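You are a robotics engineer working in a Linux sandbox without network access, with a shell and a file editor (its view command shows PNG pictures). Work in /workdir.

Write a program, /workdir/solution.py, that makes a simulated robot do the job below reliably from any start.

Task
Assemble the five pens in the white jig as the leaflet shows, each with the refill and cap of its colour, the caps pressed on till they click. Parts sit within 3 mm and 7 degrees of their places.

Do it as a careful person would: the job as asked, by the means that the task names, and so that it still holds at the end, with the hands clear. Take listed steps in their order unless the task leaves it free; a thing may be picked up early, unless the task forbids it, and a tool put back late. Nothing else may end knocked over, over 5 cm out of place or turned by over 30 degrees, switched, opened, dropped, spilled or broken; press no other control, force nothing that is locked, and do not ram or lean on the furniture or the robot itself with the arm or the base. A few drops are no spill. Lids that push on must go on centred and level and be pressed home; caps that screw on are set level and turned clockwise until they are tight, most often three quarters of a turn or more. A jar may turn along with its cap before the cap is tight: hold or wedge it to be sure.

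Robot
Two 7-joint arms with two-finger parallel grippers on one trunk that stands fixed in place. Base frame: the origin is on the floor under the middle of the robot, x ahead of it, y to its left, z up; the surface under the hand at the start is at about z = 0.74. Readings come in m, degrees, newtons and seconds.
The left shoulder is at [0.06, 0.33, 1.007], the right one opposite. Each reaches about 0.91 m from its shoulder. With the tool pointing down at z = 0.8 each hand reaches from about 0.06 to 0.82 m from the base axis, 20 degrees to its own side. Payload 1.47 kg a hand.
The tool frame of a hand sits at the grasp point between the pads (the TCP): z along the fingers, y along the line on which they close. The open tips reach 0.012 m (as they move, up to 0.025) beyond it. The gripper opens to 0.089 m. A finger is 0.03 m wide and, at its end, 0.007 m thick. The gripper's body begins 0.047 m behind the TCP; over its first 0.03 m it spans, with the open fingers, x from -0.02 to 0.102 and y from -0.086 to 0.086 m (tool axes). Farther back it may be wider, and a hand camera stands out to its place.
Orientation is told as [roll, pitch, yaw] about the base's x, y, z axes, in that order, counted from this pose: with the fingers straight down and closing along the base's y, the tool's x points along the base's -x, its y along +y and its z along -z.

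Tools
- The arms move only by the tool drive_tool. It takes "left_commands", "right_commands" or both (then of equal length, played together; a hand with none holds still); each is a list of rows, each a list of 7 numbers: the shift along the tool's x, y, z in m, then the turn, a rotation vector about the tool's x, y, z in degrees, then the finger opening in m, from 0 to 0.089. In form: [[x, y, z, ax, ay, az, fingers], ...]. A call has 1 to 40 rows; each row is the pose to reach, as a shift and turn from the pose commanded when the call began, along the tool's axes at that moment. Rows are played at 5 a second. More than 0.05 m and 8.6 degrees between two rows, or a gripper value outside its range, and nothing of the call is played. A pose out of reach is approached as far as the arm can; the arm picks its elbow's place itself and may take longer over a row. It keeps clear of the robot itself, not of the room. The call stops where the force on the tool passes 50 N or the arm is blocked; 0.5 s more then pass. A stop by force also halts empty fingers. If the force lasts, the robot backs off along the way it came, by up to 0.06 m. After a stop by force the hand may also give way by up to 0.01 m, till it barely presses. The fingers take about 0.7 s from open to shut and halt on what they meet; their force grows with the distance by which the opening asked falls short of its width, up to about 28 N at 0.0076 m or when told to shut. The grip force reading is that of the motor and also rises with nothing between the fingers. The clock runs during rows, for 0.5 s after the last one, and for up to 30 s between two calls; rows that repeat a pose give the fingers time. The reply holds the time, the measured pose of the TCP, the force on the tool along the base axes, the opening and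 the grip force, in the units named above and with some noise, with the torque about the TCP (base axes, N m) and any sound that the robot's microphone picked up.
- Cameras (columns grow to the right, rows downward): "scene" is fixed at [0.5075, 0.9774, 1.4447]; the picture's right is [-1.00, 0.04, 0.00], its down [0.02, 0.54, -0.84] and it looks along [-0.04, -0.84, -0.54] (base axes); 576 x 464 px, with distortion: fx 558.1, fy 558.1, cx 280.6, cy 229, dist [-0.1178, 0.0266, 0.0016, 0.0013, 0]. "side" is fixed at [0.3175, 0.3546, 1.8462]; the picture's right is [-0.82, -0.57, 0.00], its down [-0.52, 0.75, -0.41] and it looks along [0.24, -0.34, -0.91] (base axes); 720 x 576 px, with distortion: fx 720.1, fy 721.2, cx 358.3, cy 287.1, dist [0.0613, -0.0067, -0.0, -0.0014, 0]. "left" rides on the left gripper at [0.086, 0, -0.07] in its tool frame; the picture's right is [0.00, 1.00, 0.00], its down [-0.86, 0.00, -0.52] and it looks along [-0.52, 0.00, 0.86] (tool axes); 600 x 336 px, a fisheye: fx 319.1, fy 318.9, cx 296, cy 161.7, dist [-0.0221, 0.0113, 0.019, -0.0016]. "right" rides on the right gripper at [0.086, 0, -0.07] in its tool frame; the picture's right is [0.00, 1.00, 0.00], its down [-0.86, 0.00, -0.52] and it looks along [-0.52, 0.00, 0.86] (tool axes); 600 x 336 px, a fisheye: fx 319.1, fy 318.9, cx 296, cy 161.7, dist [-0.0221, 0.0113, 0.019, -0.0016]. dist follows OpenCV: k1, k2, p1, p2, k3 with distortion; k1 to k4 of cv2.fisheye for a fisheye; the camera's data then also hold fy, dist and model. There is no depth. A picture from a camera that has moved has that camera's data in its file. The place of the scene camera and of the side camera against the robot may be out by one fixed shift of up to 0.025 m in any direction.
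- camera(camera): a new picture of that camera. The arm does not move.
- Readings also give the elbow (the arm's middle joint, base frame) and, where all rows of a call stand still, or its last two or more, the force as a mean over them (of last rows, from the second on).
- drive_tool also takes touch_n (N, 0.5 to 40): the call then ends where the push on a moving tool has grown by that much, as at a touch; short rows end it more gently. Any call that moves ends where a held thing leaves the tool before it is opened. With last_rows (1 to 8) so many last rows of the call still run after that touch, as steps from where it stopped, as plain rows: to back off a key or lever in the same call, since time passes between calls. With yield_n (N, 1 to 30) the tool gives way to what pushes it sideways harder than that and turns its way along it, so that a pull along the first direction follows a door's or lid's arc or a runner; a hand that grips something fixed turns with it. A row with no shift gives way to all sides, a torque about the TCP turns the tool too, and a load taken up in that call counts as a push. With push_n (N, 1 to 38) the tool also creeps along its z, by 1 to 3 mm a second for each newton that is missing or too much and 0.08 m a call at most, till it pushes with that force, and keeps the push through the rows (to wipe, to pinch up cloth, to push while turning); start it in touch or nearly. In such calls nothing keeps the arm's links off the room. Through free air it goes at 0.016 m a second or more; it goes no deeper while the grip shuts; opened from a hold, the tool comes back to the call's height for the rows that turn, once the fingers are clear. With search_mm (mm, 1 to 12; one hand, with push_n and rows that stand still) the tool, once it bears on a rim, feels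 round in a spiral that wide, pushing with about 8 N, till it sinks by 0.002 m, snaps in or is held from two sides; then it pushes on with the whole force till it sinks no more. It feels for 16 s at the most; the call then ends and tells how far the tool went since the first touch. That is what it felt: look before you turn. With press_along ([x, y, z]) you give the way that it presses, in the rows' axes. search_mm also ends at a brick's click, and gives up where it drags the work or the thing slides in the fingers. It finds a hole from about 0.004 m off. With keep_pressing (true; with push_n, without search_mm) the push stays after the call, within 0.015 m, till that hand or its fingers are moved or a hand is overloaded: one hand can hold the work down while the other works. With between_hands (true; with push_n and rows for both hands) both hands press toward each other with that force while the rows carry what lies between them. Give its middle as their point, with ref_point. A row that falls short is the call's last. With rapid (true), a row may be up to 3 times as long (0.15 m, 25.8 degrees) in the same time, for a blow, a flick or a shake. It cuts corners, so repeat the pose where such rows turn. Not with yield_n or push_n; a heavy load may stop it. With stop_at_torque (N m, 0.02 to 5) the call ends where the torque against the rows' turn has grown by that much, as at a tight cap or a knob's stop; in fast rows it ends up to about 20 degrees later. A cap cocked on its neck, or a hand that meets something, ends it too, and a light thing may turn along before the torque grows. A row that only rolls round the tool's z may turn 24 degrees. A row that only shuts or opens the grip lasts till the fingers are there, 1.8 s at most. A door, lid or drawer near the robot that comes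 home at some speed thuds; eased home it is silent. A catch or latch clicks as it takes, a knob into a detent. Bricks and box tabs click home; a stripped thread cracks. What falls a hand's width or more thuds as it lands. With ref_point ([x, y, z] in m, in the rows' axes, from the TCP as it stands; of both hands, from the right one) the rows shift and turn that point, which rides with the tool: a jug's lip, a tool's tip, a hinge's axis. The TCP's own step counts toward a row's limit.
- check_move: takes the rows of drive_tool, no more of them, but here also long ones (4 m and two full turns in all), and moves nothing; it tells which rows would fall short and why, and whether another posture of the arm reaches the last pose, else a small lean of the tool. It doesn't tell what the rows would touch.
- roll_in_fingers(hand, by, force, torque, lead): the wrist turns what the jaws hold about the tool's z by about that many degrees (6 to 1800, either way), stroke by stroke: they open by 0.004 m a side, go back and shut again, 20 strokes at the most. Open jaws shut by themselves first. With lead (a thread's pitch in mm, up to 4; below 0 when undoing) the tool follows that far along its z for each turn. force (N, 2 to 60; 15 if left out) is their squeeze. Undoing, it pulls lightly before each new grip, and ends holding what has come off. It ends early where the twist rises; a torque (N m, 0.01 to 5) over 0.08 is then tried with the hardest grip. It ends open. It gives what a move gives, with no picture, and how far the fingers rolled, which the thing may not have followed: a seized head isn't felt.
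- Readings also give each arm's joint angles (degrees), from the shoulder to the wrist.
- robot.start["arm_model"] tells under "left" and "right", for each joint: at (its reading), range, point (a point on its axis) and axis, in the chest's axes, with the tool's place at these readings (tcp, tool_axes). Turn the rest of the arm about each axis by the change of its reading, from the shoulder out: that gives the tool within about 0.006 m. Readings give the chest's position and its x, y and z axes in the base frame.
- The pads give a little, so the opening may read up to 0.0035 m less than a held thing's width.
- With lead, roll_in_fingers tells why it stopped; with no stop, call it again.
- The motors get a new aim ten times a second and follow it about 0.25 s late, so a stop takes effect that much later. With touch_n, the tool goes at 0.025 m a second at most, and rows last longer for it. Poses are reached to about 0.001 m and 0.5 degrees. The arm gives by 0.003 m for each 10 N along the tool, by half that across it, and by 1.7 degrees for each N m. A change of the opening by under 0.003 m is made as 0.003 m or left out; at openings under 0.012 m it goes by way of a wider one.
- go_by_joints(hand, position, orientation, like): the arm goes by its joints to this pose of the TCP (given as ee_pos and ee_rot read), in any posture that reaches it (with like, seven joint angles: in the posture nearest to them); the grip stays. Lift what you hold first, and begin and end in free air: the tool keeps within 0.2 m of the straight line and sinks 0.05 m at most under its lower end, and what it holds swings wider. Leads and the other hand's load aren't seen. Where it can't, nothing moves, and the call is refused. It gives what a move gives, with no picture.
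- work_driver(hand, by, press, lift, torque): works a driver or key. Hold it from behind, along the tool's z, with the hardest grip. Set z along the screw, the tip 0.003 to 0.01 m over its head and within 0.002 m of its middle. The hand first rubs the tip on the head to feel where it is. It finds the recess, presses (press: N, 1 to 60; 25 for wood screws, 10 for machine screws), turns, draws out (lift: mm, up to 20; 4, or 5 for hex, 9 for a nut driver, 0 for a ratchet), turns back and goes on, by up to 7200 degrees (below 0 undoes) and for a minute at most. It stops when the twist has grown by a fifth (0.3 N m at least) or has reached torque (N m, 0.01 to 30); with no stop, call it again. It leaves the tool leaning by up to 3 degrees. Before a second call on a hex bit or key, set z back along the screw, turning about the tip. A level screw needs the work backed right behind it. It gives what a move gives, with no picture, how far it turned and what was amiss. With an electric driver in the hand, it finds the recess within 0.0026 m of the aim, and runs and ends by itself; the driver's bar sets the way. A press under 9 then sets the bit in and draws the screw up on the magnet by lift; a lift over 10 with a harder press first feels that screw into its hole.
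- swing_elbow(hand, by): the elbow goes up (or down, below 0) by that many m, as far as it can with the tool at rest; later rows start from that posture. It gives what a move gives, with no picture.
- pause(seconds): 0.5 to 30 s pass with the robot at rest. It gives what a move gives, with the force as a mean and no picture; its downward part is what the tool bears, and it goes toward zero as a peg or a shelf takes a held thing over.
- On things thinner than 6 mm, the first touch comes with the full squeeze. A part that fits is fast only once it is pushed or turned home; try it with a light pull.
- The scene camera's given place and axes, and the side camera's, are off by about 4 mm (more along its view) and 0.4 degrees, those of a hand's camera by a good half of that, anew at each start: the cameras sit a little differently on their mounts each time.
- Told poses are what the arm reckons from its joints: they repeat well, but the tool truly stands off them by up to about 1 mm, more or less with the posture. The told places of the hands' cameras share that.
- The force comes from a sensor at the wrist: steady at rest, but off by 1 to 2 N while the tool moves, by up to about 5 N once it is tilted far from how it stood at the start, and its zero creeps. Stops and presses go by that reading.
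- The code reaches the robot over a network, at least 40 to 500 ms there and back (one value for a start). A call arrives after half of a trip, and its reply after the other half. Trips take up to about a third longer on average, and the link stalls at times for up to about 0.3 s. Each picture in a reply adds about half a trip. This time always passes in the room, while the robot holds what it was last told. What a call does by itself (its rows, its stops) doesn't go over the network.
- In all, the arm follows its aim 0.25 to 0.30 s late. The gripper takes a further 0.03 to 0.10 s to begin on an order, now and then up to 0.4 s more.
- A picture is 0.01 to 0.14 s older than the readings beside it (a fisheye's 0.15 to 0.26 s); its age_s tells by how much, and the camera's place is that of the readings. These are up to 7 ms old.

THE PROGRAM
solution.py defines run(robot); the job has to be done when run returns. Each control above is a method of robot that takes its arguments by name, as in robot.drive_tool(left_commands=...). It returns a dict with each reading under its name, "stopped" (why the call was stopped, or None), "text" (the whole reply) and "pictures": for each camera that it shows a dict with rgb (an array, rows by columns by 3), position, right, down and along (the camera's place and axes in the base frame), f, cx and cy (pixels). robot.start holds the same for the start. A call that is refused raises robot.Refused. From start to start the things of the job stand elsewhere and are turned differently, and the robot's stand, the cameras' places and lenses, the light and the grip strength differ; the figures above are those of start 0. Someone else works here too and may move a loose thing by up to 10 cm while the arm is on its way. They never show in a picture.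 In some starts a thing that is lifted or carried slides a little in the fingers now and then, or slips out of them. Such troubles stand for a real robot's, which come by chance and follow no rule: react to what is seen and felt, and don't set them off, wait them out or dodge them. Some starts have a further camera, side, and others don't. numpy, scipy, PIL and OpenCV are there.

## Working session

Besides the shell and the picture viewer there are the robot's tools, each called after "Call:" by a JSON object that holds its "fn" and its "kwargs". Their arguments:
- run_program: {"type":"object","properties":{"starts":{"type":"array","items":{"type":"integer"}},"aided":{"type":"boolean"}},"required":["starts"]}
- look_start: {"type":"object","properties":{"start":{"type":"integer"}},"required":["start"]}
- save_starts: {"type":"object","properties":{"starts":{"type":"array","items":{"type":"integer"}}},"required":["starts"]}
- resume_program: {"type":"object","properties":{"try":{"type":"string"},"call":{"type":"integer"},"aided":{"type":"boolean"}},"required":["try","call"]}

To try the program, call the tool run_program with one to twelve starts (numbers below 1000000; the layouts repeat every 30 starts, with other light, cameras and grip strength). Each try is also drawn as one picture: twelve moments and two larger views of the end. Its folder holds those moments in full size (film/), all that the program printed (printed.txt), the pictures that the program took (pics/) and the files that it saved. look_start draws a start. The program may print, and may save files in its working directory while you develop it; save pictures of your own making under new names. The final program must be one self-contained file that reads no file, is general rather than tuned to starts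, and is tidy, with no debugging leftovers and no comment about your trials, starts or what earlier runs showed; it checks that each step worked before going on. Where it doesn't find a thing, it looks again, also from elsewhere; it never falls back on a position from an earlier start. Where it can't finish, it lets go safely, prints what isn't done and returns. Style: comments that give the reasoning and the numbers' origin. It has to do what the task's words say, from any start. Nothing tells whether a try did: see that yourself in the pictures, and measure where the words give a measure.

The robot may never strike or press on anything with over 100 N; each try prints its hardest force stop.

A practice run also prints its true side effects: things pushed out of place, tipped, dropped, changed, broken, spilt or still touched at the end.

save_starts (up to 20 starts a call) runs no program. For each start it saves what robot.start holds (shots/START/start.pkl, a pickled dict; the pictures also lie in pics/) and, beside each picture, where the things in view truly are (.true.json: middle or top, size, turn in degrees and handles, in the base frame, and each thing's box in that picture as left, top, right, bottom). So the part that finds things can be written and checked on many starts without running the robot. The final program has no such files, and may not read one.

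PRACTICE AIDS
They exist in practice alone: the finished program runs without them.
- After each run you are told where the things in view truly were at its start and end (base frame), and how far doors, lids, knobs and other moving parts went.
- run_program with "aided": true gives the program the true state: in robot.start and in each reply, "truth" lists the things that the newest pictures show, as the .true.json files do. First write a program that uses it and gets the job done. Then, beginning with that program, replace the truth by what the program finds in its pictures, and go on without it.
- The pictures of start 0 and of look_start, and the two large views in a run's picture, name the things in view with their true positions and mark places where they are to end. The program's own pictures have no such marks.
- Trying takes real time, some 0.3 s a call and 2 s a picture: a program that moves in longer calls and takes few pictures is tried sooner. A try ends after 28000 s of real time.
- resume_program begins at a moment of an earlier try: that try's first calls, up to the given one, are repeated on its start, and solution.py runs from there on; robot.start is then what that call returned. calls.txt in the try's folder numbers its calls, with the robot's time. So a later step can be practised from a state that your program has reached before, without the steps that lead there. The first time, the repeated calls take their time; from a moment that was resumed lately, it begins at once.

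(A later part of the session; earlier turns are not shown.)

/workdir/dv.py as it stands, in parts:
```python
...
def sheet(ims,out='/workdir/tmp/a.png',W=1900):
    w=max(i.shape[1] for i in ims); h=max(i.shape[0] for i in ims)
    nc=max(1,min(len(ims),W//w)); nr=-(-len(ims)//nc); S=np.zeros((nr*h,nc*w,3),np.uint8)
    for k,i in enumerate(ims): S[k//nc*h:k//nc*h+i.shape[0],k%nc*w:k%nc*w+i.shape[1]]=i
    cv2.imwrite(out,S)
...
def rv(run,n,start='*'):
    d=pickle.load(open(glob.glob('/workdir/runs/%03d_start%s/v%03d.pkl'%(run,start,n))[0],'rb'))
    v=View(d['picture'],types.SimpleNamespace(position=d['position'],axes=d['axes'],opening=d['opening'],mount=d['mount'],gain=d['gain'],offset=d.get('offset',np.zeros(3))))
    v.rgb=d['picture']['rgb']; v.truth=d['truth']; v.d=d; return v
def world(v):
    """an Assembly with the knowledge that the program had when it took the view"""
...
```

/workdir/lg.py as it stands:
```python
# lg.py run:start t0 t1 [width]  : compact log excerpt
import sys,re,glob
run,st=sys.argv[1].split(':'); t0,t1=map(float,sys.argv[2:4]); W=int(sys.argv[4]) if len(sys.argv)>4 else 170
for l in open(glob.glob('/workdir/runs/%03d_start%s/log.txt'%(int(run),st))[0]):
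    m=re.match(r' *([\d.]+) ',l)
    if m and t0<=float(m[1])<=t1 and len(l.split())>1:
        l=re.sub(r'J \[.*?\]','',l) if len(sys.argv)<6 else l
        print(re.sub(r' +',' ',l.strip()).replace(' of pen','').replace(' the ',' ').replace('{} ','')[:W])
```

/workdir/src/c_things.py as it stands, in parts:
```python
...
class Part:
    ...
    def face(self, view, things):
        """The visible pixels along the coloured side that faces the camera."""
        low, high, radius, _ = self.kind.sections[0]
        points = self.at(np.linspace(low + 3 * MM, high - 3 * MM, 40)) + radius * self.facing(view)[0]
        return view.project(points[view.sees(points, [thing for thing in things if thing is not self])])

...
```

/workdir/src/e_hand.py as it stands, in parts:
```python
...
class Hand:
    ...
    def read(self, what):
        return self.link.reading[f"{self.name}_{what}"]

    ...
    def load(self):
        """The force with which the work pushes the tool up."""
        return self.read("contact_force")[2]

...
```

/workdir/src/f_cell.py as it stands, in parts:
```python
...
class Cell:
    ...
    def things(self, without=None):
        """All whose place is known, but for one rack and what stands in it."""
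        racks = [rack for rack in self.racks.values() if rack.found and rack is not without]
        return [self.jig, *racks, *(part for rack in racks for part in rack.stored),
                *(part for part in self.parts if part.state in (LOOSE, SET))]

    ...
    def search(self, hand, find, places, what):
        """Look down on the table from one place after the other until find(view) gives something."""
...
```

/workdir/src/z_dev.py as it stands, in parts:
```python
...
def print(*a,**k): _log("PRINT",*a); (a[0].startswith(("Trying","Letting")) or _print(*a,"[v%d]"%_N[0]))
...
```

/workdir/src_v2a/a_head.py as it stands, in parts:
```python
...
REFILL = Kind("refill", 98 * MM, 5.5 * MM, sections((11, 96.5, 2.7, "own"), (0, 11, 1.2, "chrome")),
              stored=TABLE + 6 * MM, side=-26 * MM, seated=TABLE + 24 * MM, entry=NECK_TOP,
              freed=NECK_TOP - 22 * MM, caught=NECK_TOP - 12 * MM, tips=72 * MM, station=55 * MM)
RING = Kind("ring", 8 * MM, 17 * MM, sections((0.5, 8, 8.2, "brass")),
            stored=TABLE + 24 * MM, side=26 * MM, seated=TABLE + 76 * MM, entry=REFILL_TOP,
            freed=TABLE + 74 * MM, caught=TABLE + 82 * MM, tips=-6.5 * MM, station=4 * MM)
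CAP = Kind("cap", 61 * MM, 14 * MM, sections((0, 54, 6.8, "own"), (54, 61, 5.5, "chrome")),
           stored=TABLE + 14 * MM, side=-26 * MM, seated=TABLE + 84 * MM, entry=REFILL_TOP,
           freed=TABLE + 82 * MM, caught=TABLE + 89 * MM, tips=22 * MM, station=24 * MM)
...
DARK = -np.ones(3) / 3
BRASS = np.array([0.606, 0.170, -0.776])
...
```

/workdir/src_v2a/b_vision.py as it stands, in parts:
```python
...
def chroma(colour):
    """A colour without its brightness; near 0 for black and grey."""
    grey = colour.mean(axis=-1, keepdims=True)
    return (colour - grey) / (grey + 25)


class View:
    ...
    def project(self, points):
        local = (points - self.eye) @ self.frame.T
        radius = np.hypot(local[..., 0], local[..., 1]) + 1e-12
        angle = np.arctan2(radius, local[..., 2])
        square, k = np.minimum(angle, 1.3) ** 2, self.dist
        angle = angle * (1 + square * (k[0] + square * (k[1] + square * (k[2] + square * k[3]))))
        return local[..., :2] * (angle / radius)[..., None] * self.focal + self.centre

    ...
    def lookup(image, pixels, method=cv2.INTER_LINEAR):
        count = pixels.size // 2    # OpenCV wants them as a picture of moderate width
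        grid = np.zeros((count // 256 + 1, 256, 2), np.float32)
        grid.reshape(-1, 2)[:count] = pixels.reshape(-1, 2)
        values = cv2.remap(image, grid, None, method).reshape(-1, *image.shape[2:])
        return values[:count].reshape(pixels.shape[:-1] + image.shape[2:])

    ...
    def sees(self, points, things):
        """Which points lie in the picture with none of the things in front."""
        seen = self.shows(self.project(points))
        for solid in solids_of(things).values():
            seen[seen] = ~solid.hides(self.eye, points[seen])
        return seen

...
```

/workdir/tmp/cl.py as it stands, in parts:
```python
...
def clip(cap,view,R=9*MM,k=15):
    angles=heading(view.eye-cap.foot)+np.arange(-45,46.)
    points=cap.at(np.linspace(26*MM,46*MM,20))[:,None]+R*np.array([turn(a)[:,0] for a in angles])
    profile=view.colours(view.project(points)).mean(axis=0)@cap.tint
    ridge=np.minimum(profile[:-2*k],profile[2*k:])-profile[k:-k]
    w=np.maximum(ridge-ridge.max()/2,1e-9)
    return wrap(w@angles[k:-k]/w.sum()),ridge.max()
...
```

View /workdir/tmp/a.png

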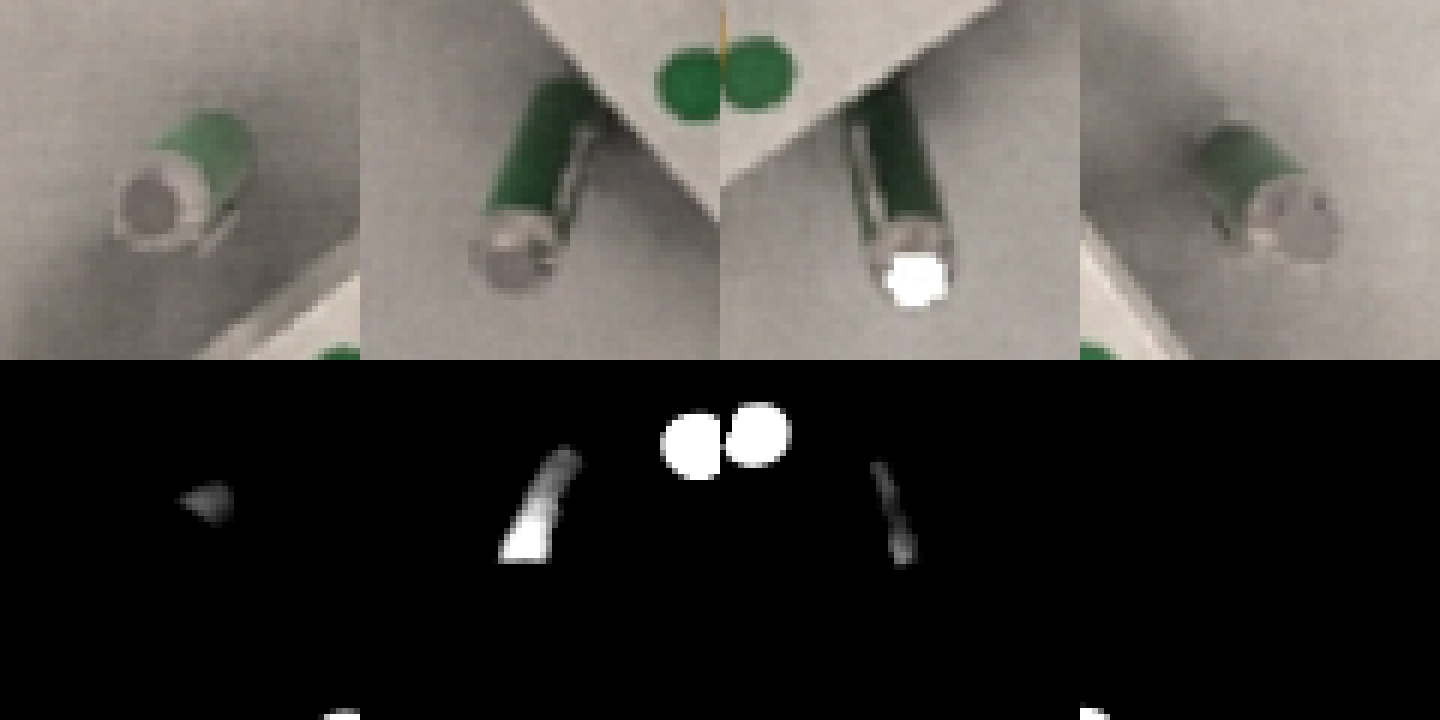

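```bash
cd /workdir && cat > tmp/cs.py <<'E'
import sys; sys.path.insert(0,'/workdir')
from dv import *
import re,collections
P=collections.defaultdict(list); T=collections.defaultdict(list)
for d in sorted(glob.glob('/workdir/runs/02[02]_start*')):
    run=int(d.split('/')[-1][:3]); st=d.split('start')[1]
    ns=[int(m) for m in re.findall(r'strays (\d+)',open(d+'/log.txt').read())][::3][:8]
    for n in ns:
      for k in range(4):
        v=rv(run,n+k,st); c=world(v); th=c.things(); col=chroma(v.raw*v.gain).astype(np.float32)
        tints={p.pen:p.tint for p in c.parts if p.kind is CAP}; tints[5]=BRASS
        for p in th:
            if isinstance(p,Part) and p.tint is not DARK and p.kind is not REFILL:
                px=p.face(v,th)
                if len(px)>10 and np.linalg.norm((p.foot-v.position)[:2])<0.17:
                    ch=v.lookup(col,px); s=np.linalg.norm(ch,axis=1); P[5 if p.kind is RING else p.pen].append((np.median(s),np.median(np.degrees(np.arccos(np.clip(ch@p.tint/s,-1,1))))))
        g=c.jig.middle+np.mgrid[-0.22:0.05:0.003,-0.2:0.2:0.003,-0.05:-0.049].reshape(3,-1).T
        g=g[v.sees(g,th)]
        if len(g)>500:
            ch=v.lookup(col,v.project(g)); s=np.linalg.norm(ch,axis=1)+1e-9
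            for k,t in tints.items():
                if t is not DARK: h=np.degrees(np.arccos(np.clip(ch@t/s,-1,1))); T[k].append([np.mean((s>a)&(h<20)) for a in (0.04,0.06,0.08,0.10,0.14,0.18)])
for k in sorted(P):
    a=np.array(P[k]); print(k,len(a),'strength',np.percentile(a[:,0],[2,10,25,50]).round(2),'hue',np.percentile(a[:,1],[50,75,90,97]).round(),'table%% mean',(100*np.mean(T[k],0)).round(2),'p95',(100*np.percentile(T[k],95,axis=0)).round(1))
E
python3 tmp/cs.py
```

```text
0 188 strength [0.17 0.29 0.41 0.52] hue [2. 3. 4. 6.] table%% mean [0.3  0.22 0.2  0.2  0.18 0.17] p95 [1.9 1.8 1.7 1.7 1.6 1.5]
1 259 strength [0.17 0.31 0.46 0.58] hue [1. 1. 2. 4.] table%% mean [0.49 0.43 0.4  0.38 0.34 0.31] p95 [2.3 2.2 2.1 2.1 2.  1.9]
2 229 strength [0.03 0.13 0.23 0.34] hue [ 4.  8. 15. 37.] table%% mean [0.18 0.17 0.16 0.15 0.14 0.13] p95 [1.3 1.2 1.2 1.2 1.1 1. ]
4 208 strength [0.24 0.39 0.55 0.66] hue [2. 4. 7. 9.] table%% mean [0.84 0.77 0.73 0.7  0.65 0.61] p95 [3.3 3.2 3.2 3.1 2.9 2.8]
5 552 strength [0.21 0.32 0.4  0.46] hue [ 3.  4.  6. 12.] table%% mean [0.46 0.43 0.41 0.4  0.38 0.36] p95 [1.8 1.8 1.8 1.8 1.7 1.7]
```

```bash
cd /workdir && nproc && python3 lg.py 22:24 630 1160 150 | grep -E "seek|drive" | cut -c1-150 | head -30; echo; python3 lg.py 22:2 930 1075 150 | grep -E "seek|drive|plan"; python3 lg.py 22:24 630 720 | grep look | cut -c1-30 | tr '\n' ' '; python3 lg.py 22:2 900 1000 | grep look | cut -c1-16| tr '\n' ' '
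```

```text
2
633.4 seek refill 5 -> True refill 5[loose mid [ 0.5084 -0.1047 0.7455] ax [0.98 0.21 0.05]]true-est [-0.4 -0.3 -0.5] tilt 87 yaw -84.0 (10.3s)
656.3 drive dr 17 {'touch_n': 3} [0.482, -0.0961, 0.7717] [0.1, -0.3, -78.0] F [-0.7, 0.2, 0.9] op 0.0 stopped in row 16 (left hand): force on tool ch
662.9 drive dr 28 {'touch_n': 10} [0.3636, -0.1199, 0.7697] [0.0, -0.1, -78.1] F [-0.7, 0.1, 0.1] op 0.0
718.9 seek refill 5 -> True refill 5[loose mid [ 0.4986 -0.1065 0.745 ] ax [0.98 0.22 0.04]]true-est [ 0.4 -0.5 0. ] tilt 87 yaw -88.0 (8.0s)
743.1 drive dr 17 {'touch_n': 3} [0.4853, -0.0937, 0.7726] [0.0, -0.1, -77.3] F [-0.4, -0.2, 0.2] op 0.0 stopped in row 14 (left hand): force on tool 
749.7 drive dr 28 {'touch_n': 10} [0.368, -0.1188, 0.7699] [0.1, 0.4, -77.7] F [-0.7, 0.0, 0.2] op 0.0
804.1 seek refill 5 -> True refill 5[loose mid [ 0.4951 -0.1076 0.745 ] ax [0.97 0.22 0.04]]true-est [-0.1 -0.4 -0. ] tilt 87 yaw -87.0 (7.7s)
827.3 drive dr 17 {'touch_n': 3} [0.4818, -0.0954, 0.7722] [0.1, -0.1, -77.3] F [-0.3, -0.1, 0.8] op 0.0 stopped in row 15 (left hand): force on tool 
833.8 drive dr 28 {'touch_n': 10} [0.3646, -0.1206, 0.7699] [-0.1, 0.1, -77.6] F [-0.4, 0.1, 0.1] op 0.0
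889.4 seek refill 5 -> True refill 5[loose mid [ 0.4861 -0.108 0.7451] ax [0.96 0.27 0.04]]true-est [-0.1 0. -0.1] tilt 87 yaw -80.0 (8.0s)
918.6 drive dr 17 {'touch_n': 3} [0.4864, -0.0941, 0.773] [-0.1, -0.1, -74.1] F [-0.4, 0.0, 1.1] op 0.0 stopped in row 16 (left hand): force on tool c
921.6 drive dr 10 {'touch_n': 10} [0.4545, -0.1005, 0.7707] [-0.1, 0.0, -74.0] F [-0.6, 0.2, 0.1] op 0.0
979.8 seek refill 5 -> True refill 5[loose mid [ 0.4782 -0.1126 0.7428] ax [ 0.98 0.22 -0. ]]true-est [-0.2 0.6 0.2] tilt 90 yaw 102.0 (9.7s)
1002.4 drive dr 17 {'touch_n': 3} [0.4786, -0.0976, 0.7709] [0.0, 0.0, -77.2] F [-0.7, -0.1, 0.9] op 0.0 stopped in row 15 (left hand): force on tool 
1008.9 drive dr 28 {'touch_n': 10} [0.3613, -0.1219, 0.7677] [0.0, 0.0, -77.7] F [-0.6, 0.2, 0.3] op 0.0
1064.1 seek refill 5 -> True refill 5[loose mid [ 0.4597 -0.1197 0.7428] ax [ 0.97 0.23 -0. ]]true-est [ 0.3 -0.3 0.2] tilt 90 yaw 103.0 (6.5s)
1124.0 seek refill 5 -> True refill 5[loose mid [ 0.4597 -0.1197 0.7428] ax [ 0.97 0.23 -0. ]]true-est [ 0.3 -0.3 0.2] tilt 90 yaw 103.0 (10.2s)
1147.3 drive dr 17 {'touch_n': 3} [0.4606, -0.1034, 0.7709] [0.0, -0.1, -76.7] F [-0.5, 0.0, 1.2] op 0.0 stopped in row 15 (left hand): force on tool 
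1150.5 drive dr 28 {'touch_n': 10} [0.4195, -0.1148, 0.7707] [-0.1, -0.2, -76.9] F [-2.3, -0.4, 4.0] op 0.0 stopped in row 11 (left hand): force on to

936.5 seek cap 2 -> True cap 2[loose mid [ 0.5359 -0.0134 0.747 ] ax [-0.29 -0.96 0. ]] (8.9s)
936.5 plan cap 2 -> (inf, None, None, None, None, None) (2.4s)
957.0 drive dr 17 {'touch_n': 3} [0.5265, -0.0249, 0.7783] [0.2, -0.1, -16.9] F [-0.2, 0.4, 0.2] op 0.0 stopped in row 16 (right hand): force on tool 
959.0 drive dr 7 {'touch_n': 10} [0.5119, -0.031, 0.7779] [0.4, -0.4, -16.9] F [0.9, 1.1, 3.1] op 0.0
998.2 seek cap 2 -> True cap 2[loose mid [ 0.5363 -0.0131 0.747 ] ax [-0.26 -0.97 -0. ]] (9.9s)
998.2 plan cap 2 -> (inf, None, None, None, None, None) (2.2s)
1013.7 drive dr 17 {'touch_n': 3} [0.522, -0.0247, 0.7784] [0.1, 0.1, -15.0] F [0.0, 0.3, 0.2] op 0.0 stopped in row 15 (right hand): force on tool ch
1015.1 drive dr 4 {'touch_n': 10} [0.5203, -0.0252, 0.7783] [0.4, -0.1, -14.9] F [0.5, 2.0, 3.8] op 0.0
1054.0 seek cap 2 -> True cap 2[loose mid [ 0.5365 -0.0131 0.747 ] ax [-0.25 -0.97 0. ]] (9.5s)
1054.0 plan cap 2 -> (inf, None, None, None, None, None) (2.5s)
1069.6 drive dr 17 {'touch_n': 3} [0.5225, -0.024, 0.7783] [0.4, 0.1, -14.7] F [-0.1, 0.3, 0.3] op 0.0 stopped in row 16 (right hand): force on tool c
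1071.0 drive dr 4 {'touch_n': 10} [0.5207, -0.0269, 0.778] [0.2, -0.4, -14.7] F [0.5, 0.8, 2.8] op 0.0
633.4 look 81 right [ 0.5079 - 673.4 look 82 right [ 0.3637 - 678.0 look 83 right [ 0.3646 - 682.8 look 84 right [ 0.3646 - 687.5 look 85 right [ 0.3647 - 694.9 look 86 right [ 0.4971 - 702.9 look 87 right [ 0.4967 - 710.9 look 88 right [ 0.4971 - 718.9 look 89 right [ 0.497 -0 903.2 look 122 l 907.1 look 123 l 911.2 look 124 l 914.9 look 125 l 921.2 look 126 l 926.5 look 127 l 931.5 look 128 l 936.5 look 129 l 964.4 look 130 r 968.3 look 131 r 972.2 look 132 r 975.9 look 133 r 982.6 look 134 r 987.9 look 135 r 993.1 look 136 r 998.2 look 137 r 
```

```bash
cd /workdir && python3 - <<'E'
from dv import *
ims=[]
for st,n in (('2',126),('2',127),('2',128),('2',129),('24',79),('24',80)):
    v=rv(22,n,st); ims.append((255*(v.rgb[:280,60:540,::-1]/255.)**0.75).astype(np.uint8)); ims[-1]=cv2.resize(ims[-1],None,fx=1.3,fy=1.3); cv2.putText(ims[-1],f'{st}:{n}',(5,20),0,0.7,(0,255,255),2)
sheet(ims)
E
```

```text
(no output)
```

View /workdir/tmp/a.png

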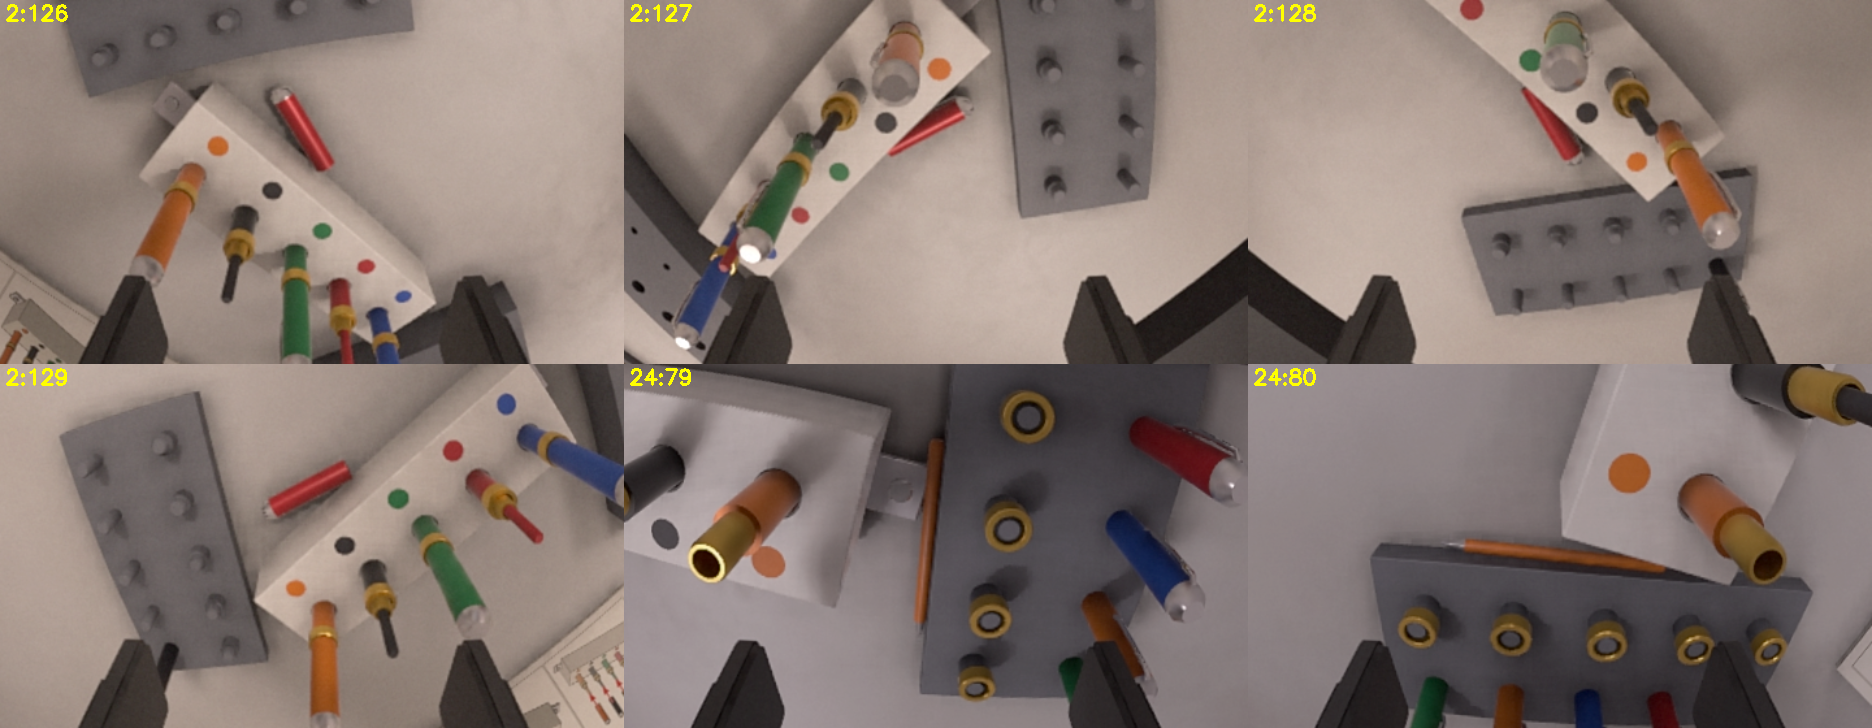

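```bash
cd /workdir && python3 lg.py 22:13 1385 1445 170 J | grep -vE "locate|REFUSED|PRINT" | cut -c1-170; python3 - <<'E'
import re
l=[x for x in open('/workdir/runs/022_start13/log.txt') if 'REFUSED' in x][0]
d=eval(l[l.index('{'):]); import numpy as np; np.set_printoptions(suppress=True,linewidth=200); r=np.array(d['left_commands']); print(len(r)); print(r[::6].round(3))
E
```

```text
1386.1 . dr 3 [0.4706, 0.0299, 0.807] [-0.3, 44.7, 179.3] F [-0.1, -0.6, -0.3] op 0.0268 J [ 2 20 42 135 -105 40 131]
1388.6 drive dr 10 {'touch_n': 4} [0.4707, 0.0307, 0.7685] [0.0, 45.1, 179.6] F [0.0, -0.7, -0.4] op 0.0268 J [ 4 27 39 134 -112 44 137] stopped in row 10 (left hand): fo
1389.6 . dr 1 [0.4706, 0.0306, 0.7686] [0.0, 45.1, 179.6] F [0.0, -0.8, -0.2] op 0.016 J [ 4 27 39 134 -112 44 137]
1389.6 grasp ring 3 -> None Hold(foot [-6.5 0. 22. ] lean 44.9 side 0.0 st 4) (0.1s)
1393.2 . dr 15 [0.4705, 0.0303, 0.9796] [0.0, 45.1, 179.6] F [0.1, -0.8, -0.5] op 0.016 J [ 2 -12 39 138 -55 26 87]
1398.5 . dr 24 [0.5029, 0.0276, 0.9798] [0.1, 0.0, 67.4] F [-0.4, -0.4, 0.0] op 0.016 J [ 2 15 36 99 -9 69 -72]
1403.9 . dr 24 [0.6191, 0.0247, 0.898] [0.2, -44.8, 14.7] F [0.0, -0.8, -0.2] op 0.016 J [ 15 25 24 108 -76 44 -74]
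1403.9 look 179 left [0.6182 0.026 0.898 ] [0.2, -44.8, 14.7]
1403.9 sight_held -> None Hold(foot [-6.2 0. 22.2] lean 46.1 side 0.0 st 4) (0.0s)
1405.5 . dr 3 [0.6134, 0.0236, 0.8836] [-0.4, -46.0, 15.1] F [-0.1, -0.7, -0.3] op 0.016 J [ 16 26 23 109 -80 44 -70]
1410.7 drive dr 23 {'touch_n': 4} [0.6182, 0.0237, 0.8267] [0.0, -46.5, 15.3] F [-0.2, -0.7, 2.7] op 0.016 J [ 19 33 20 107 -87 44 -62]
1411.9 . dr 3 [0.6181, 0.0246, 0.8267] [-0.2, -46.0, 14.9] F [-0.1, -1.0, 2.8] op 0.016 J [ 18 33 20 107 -87 43 -62]
1412.8 . dr 1 [0.6171, 0.0253, 0.8248] [-0.1, -46.0, 14.9] F [0.1, -0.6, -0.4] op 0.0264 J [ 18 33 20 107 -87 43 -62]
1414.8 . dr 7 [0.6179, 0.0252, 0.9013] [0.1, -45.9, 15.0] F [0.2, -0.7, -0.6] op 0.0264 J [ 16 25 23 108 -76 44 -73]
1416.8 . dr 7 [0.6177, 0.0254, 0.9806] [0.1, -45.9, 15.0] F [-0.1, -1.0, -0.8] op 0.0264 J [ 14 18 26 106 -66 47 -85]
1425.0 . dr 38 [0.6251, 0.0271, 0.9809] [0.1, -0.1, 127.2] F [0.0, -0.4, 0.1] op 0.0264 J [ 17 37 18 64 -11 80 -19]
1425.0 TROUBLE drive_tool was refused: rows must be a list of 1 to 40 entries
1428.2 . dr 13 [0.6379, 0.0302, 0.9793] [0.0, -0.1, 52.8] F [-0.1, -0.7, -0.4] op 0.0884 J [ 11 42 29 60 -19 83 -91]
1428.2 look 180 left [0.637 0.0315 0.9793] [0.0, -0.1, 52.8]
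1431.9 . dr 15 [0.6377, 0.0302, 0.9798] [0.2, -0.1, 142.5] F [0.1, -0.2, -0.5] op 0.0884 J [19 40 14 60 -9 82 -6]
1431.9 look 181 left [0.6368 0.0315 0.9798] [0.2, -0.1, 142.5]
1435.8 . dr 16 [0.638, 0.0303, 0.9801] [0.0, 0.0, -127.4] F [0.1, -0.4, -0.1] op 0.0884 J [28 39 -1 60 1 81 80]
1435.8 look 182 left [0.6371 0.0316 0.9801] [0.0, 0.0, -127.4]
1439.7 . dr 16 [0.6378, 0.0298, 0.9798] [-0.1, -0.1, -37.1] F [-0.2, -0.4, 0.0] op 0.0884 J [ 36 40 -16 60 10 82 166]
1439.7 look 183 left [0.6369 0.0311 0.9798] [-0.1, -0.1, -37.1]
1439.7 strays 180 ['the ring 3[lost mid [0.6372 0.031 0.8218] ax [-0.03 0.01 1. ]]', 'the ring 3[lost mid [ 0.6723 -0.1266 0.7874] ax [ 0.96 -0.24 -0.13]]'] (5.2s)
42
[[   0.      -0.       0.       0.095    0.053   -3.9      0.027]
 [   0.001   -0.002    0.001    0.071    0.124  -30.3      0.027]
 [   0.002   -0.003    0.001    0.047    0.139  -52.8      0.027]
 [   0.002   -0.005    0.001    0.015    0.153  -79.05     0.027]
 [   0.003   -0.007    0.001   -0.022    0.162 -105.3      0.027]
 [   0.004   -0.008    0.001   -0.057    0.166 -127.8      0.027]
 [   0.004   -0.01     0.001   -0.103    0.165 -154.05     0.027]]
```

```bash
cd /workdir && cat > tmp/t2.py <<'E'
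import glob,pickle,numpy as np,re
for d in sorted(glob.glob('runs/022_start*')):
    out=[];prev=None
    for f in sorted(glob.glob(d+'/v*.pkl')):
        x=pickle.load(open(f,'rb')); j=x['jig']
        if not j: continue
        jx=round((j[0]-0.038)/0.05)*0.05+0.038; jy=round(j[1],2)
        for t in x['truth']:
            if t['name']=='pen cap' and t['centre'][2]>0.84 and t['centre'][2]<0.86:
                s='(%.0f,%.0f t%d y%d)'%(*((np.array(t['centre'][:2])-[jx,jy+0.08])*1000),t['tilt'],t['yaw']+90)
                if s!=prev: out.append(f[-7:-4]+s)
                prev=s
    L=open(d+'/log.txt').read(); m=re.search(r'look (\d+).*\n.*\n.*sight_clip the cap of pen 1 -> (.*)',L)
    print(d[9:],' '.join(out),'| clip view',m and m[1],m and m[2][:110])
E
python3 tmp/t2.py; python3 lg.py 22:9 1500 1800 160 | grep -B14 -m1 "install cap" | cut -c1-150
```

```text
start11 224(2,0 t0 y0) | clip view 233 [0.538  0.1606 0.79  ] CLIP -0.8 off [ 0.4 -0.1]true-est [ 1.1 -0.6  0.5] tilt 0 yaw -90.0 (0.2s)
start13 218(2,0 t0 y2) | clip view 227 [0.6357 0.1112 0.79  ] CLIP 0.6 off [0.7 0. ]true-est [ 2.7 -1.3  0.5] tilt 0 yaw -88.0 (0.2s)
start2 119(-1,0 t2 y-1) | clip view 246 [0.5859 0.1105 0.79  ] CLIP -3.2 off [-0.8  0.8]true-est [ 1.9 -0.7  0.5] tilt 2 yaw -91.0 (0.2s)
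start24 211(0,0 t1 y3) | clip view 220 [0.5366 0.1098 0.79  ] CLIP 2.0 off [-1.  -1.1]true-est [1.7 1.  0.5] tilt 1 yaw -87.0 (0.2s)
start7 139(-0,-1 t1 y1) | clip view 186 [ 0.6377 -0.0408  0.79  ] CLIP -0.3 off [-1.2 -1.1]true-est [1.2 0.3 0.5] tilt 1 yaw -89.0 (0.2s)
start9 202(6,0 t7 y-30) 203(4,0 t2 y-29) 222(2,0 t0 y0) | clip view 219 [0.5369 0.1109 0.79  ] CLIP -29.2 off [3.9 0.2]true-est [ 1.4 -1.4  0.6] tilt 2 yaw -119.0 (1.6s)
1653.6 . dr 2 [0.5423, 0.1088, 0.9112] [-0.1, 0.2, -45.0] F [-1.0, 0.4, 2.4] op 0.0
1654.8 drive dr 2 [0.5428, 0.1094, 0.911] [0.1, -0.1, -45.0] F [-1.0, 0.5, 5.2] op 0.0
1655.9 drive dr 2 [0.5428, 0.1092, 0.9105] [0.2, -0.2, -45.0] F [-0.9, 0.6, 7.2] op 0.0
1657.1 drive dr 2 [0.5426, 0.1095, 0.9103] [0.1, 0.2, -45.0] F [-0.4, 0.5, 9.6] op 0.0
1658.2 drive dr 2 [0.543, 0.1087, 0.9099] [0.0, -0.4, -44.9] F [-0.2, 0.8, 11.7] op 0.0
1659.4 drive dr 2 [0.5423, 0.1093, 0.9098] [0.1, -0.2, -44.9] F [0.1, 0.9, 14.5] op 0.0
1660.6 drive dr 2 [0.5426, 0.1093, 0.9097] [0.2, -0.2, -45.3] F [0.0, 0.9, 16.2] op 0.0
1661.7 drive dr 2 [0.542, 0.1086, 0.9095] [0.2, 0.3, -44.8] F [-1.3, 0.7, 19.5] op 0.0 snap
1662.9 drive dr 2 [0.5401, 0.1097, 0.9096] [-0.4, 0.4, -44.9] F [-1.3, 0.3, 11.2] op 0.0
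1664.0 drive dr 2 [0.5405, 0.1102, 0.9097] [-0.4, 0.3, -45.3] F [-1.9, 0.2, 4.5] op 0.0
1665.2 . dr 2 [0.5414, 0.11, 0.9101] [-0.2, -0.1, -44.8] F [-1.1, 0.0, 0.0] op 0.0
1665.2 press -> None (0.0s)
1667.0 . dr 5 [0.5415, 0.1096, 0.9244] [0.3, 0.1, -44.8] F [-0.7, 0.3, -1.0] op 0.0
1667.0 push cap 1 -> None (0.0s)
1667.0 install cap 1 -> True (182.3s)Exception ignored on flushing sys.stdout:
BrokenPipeError: [Errno 32] Broken pipe
```

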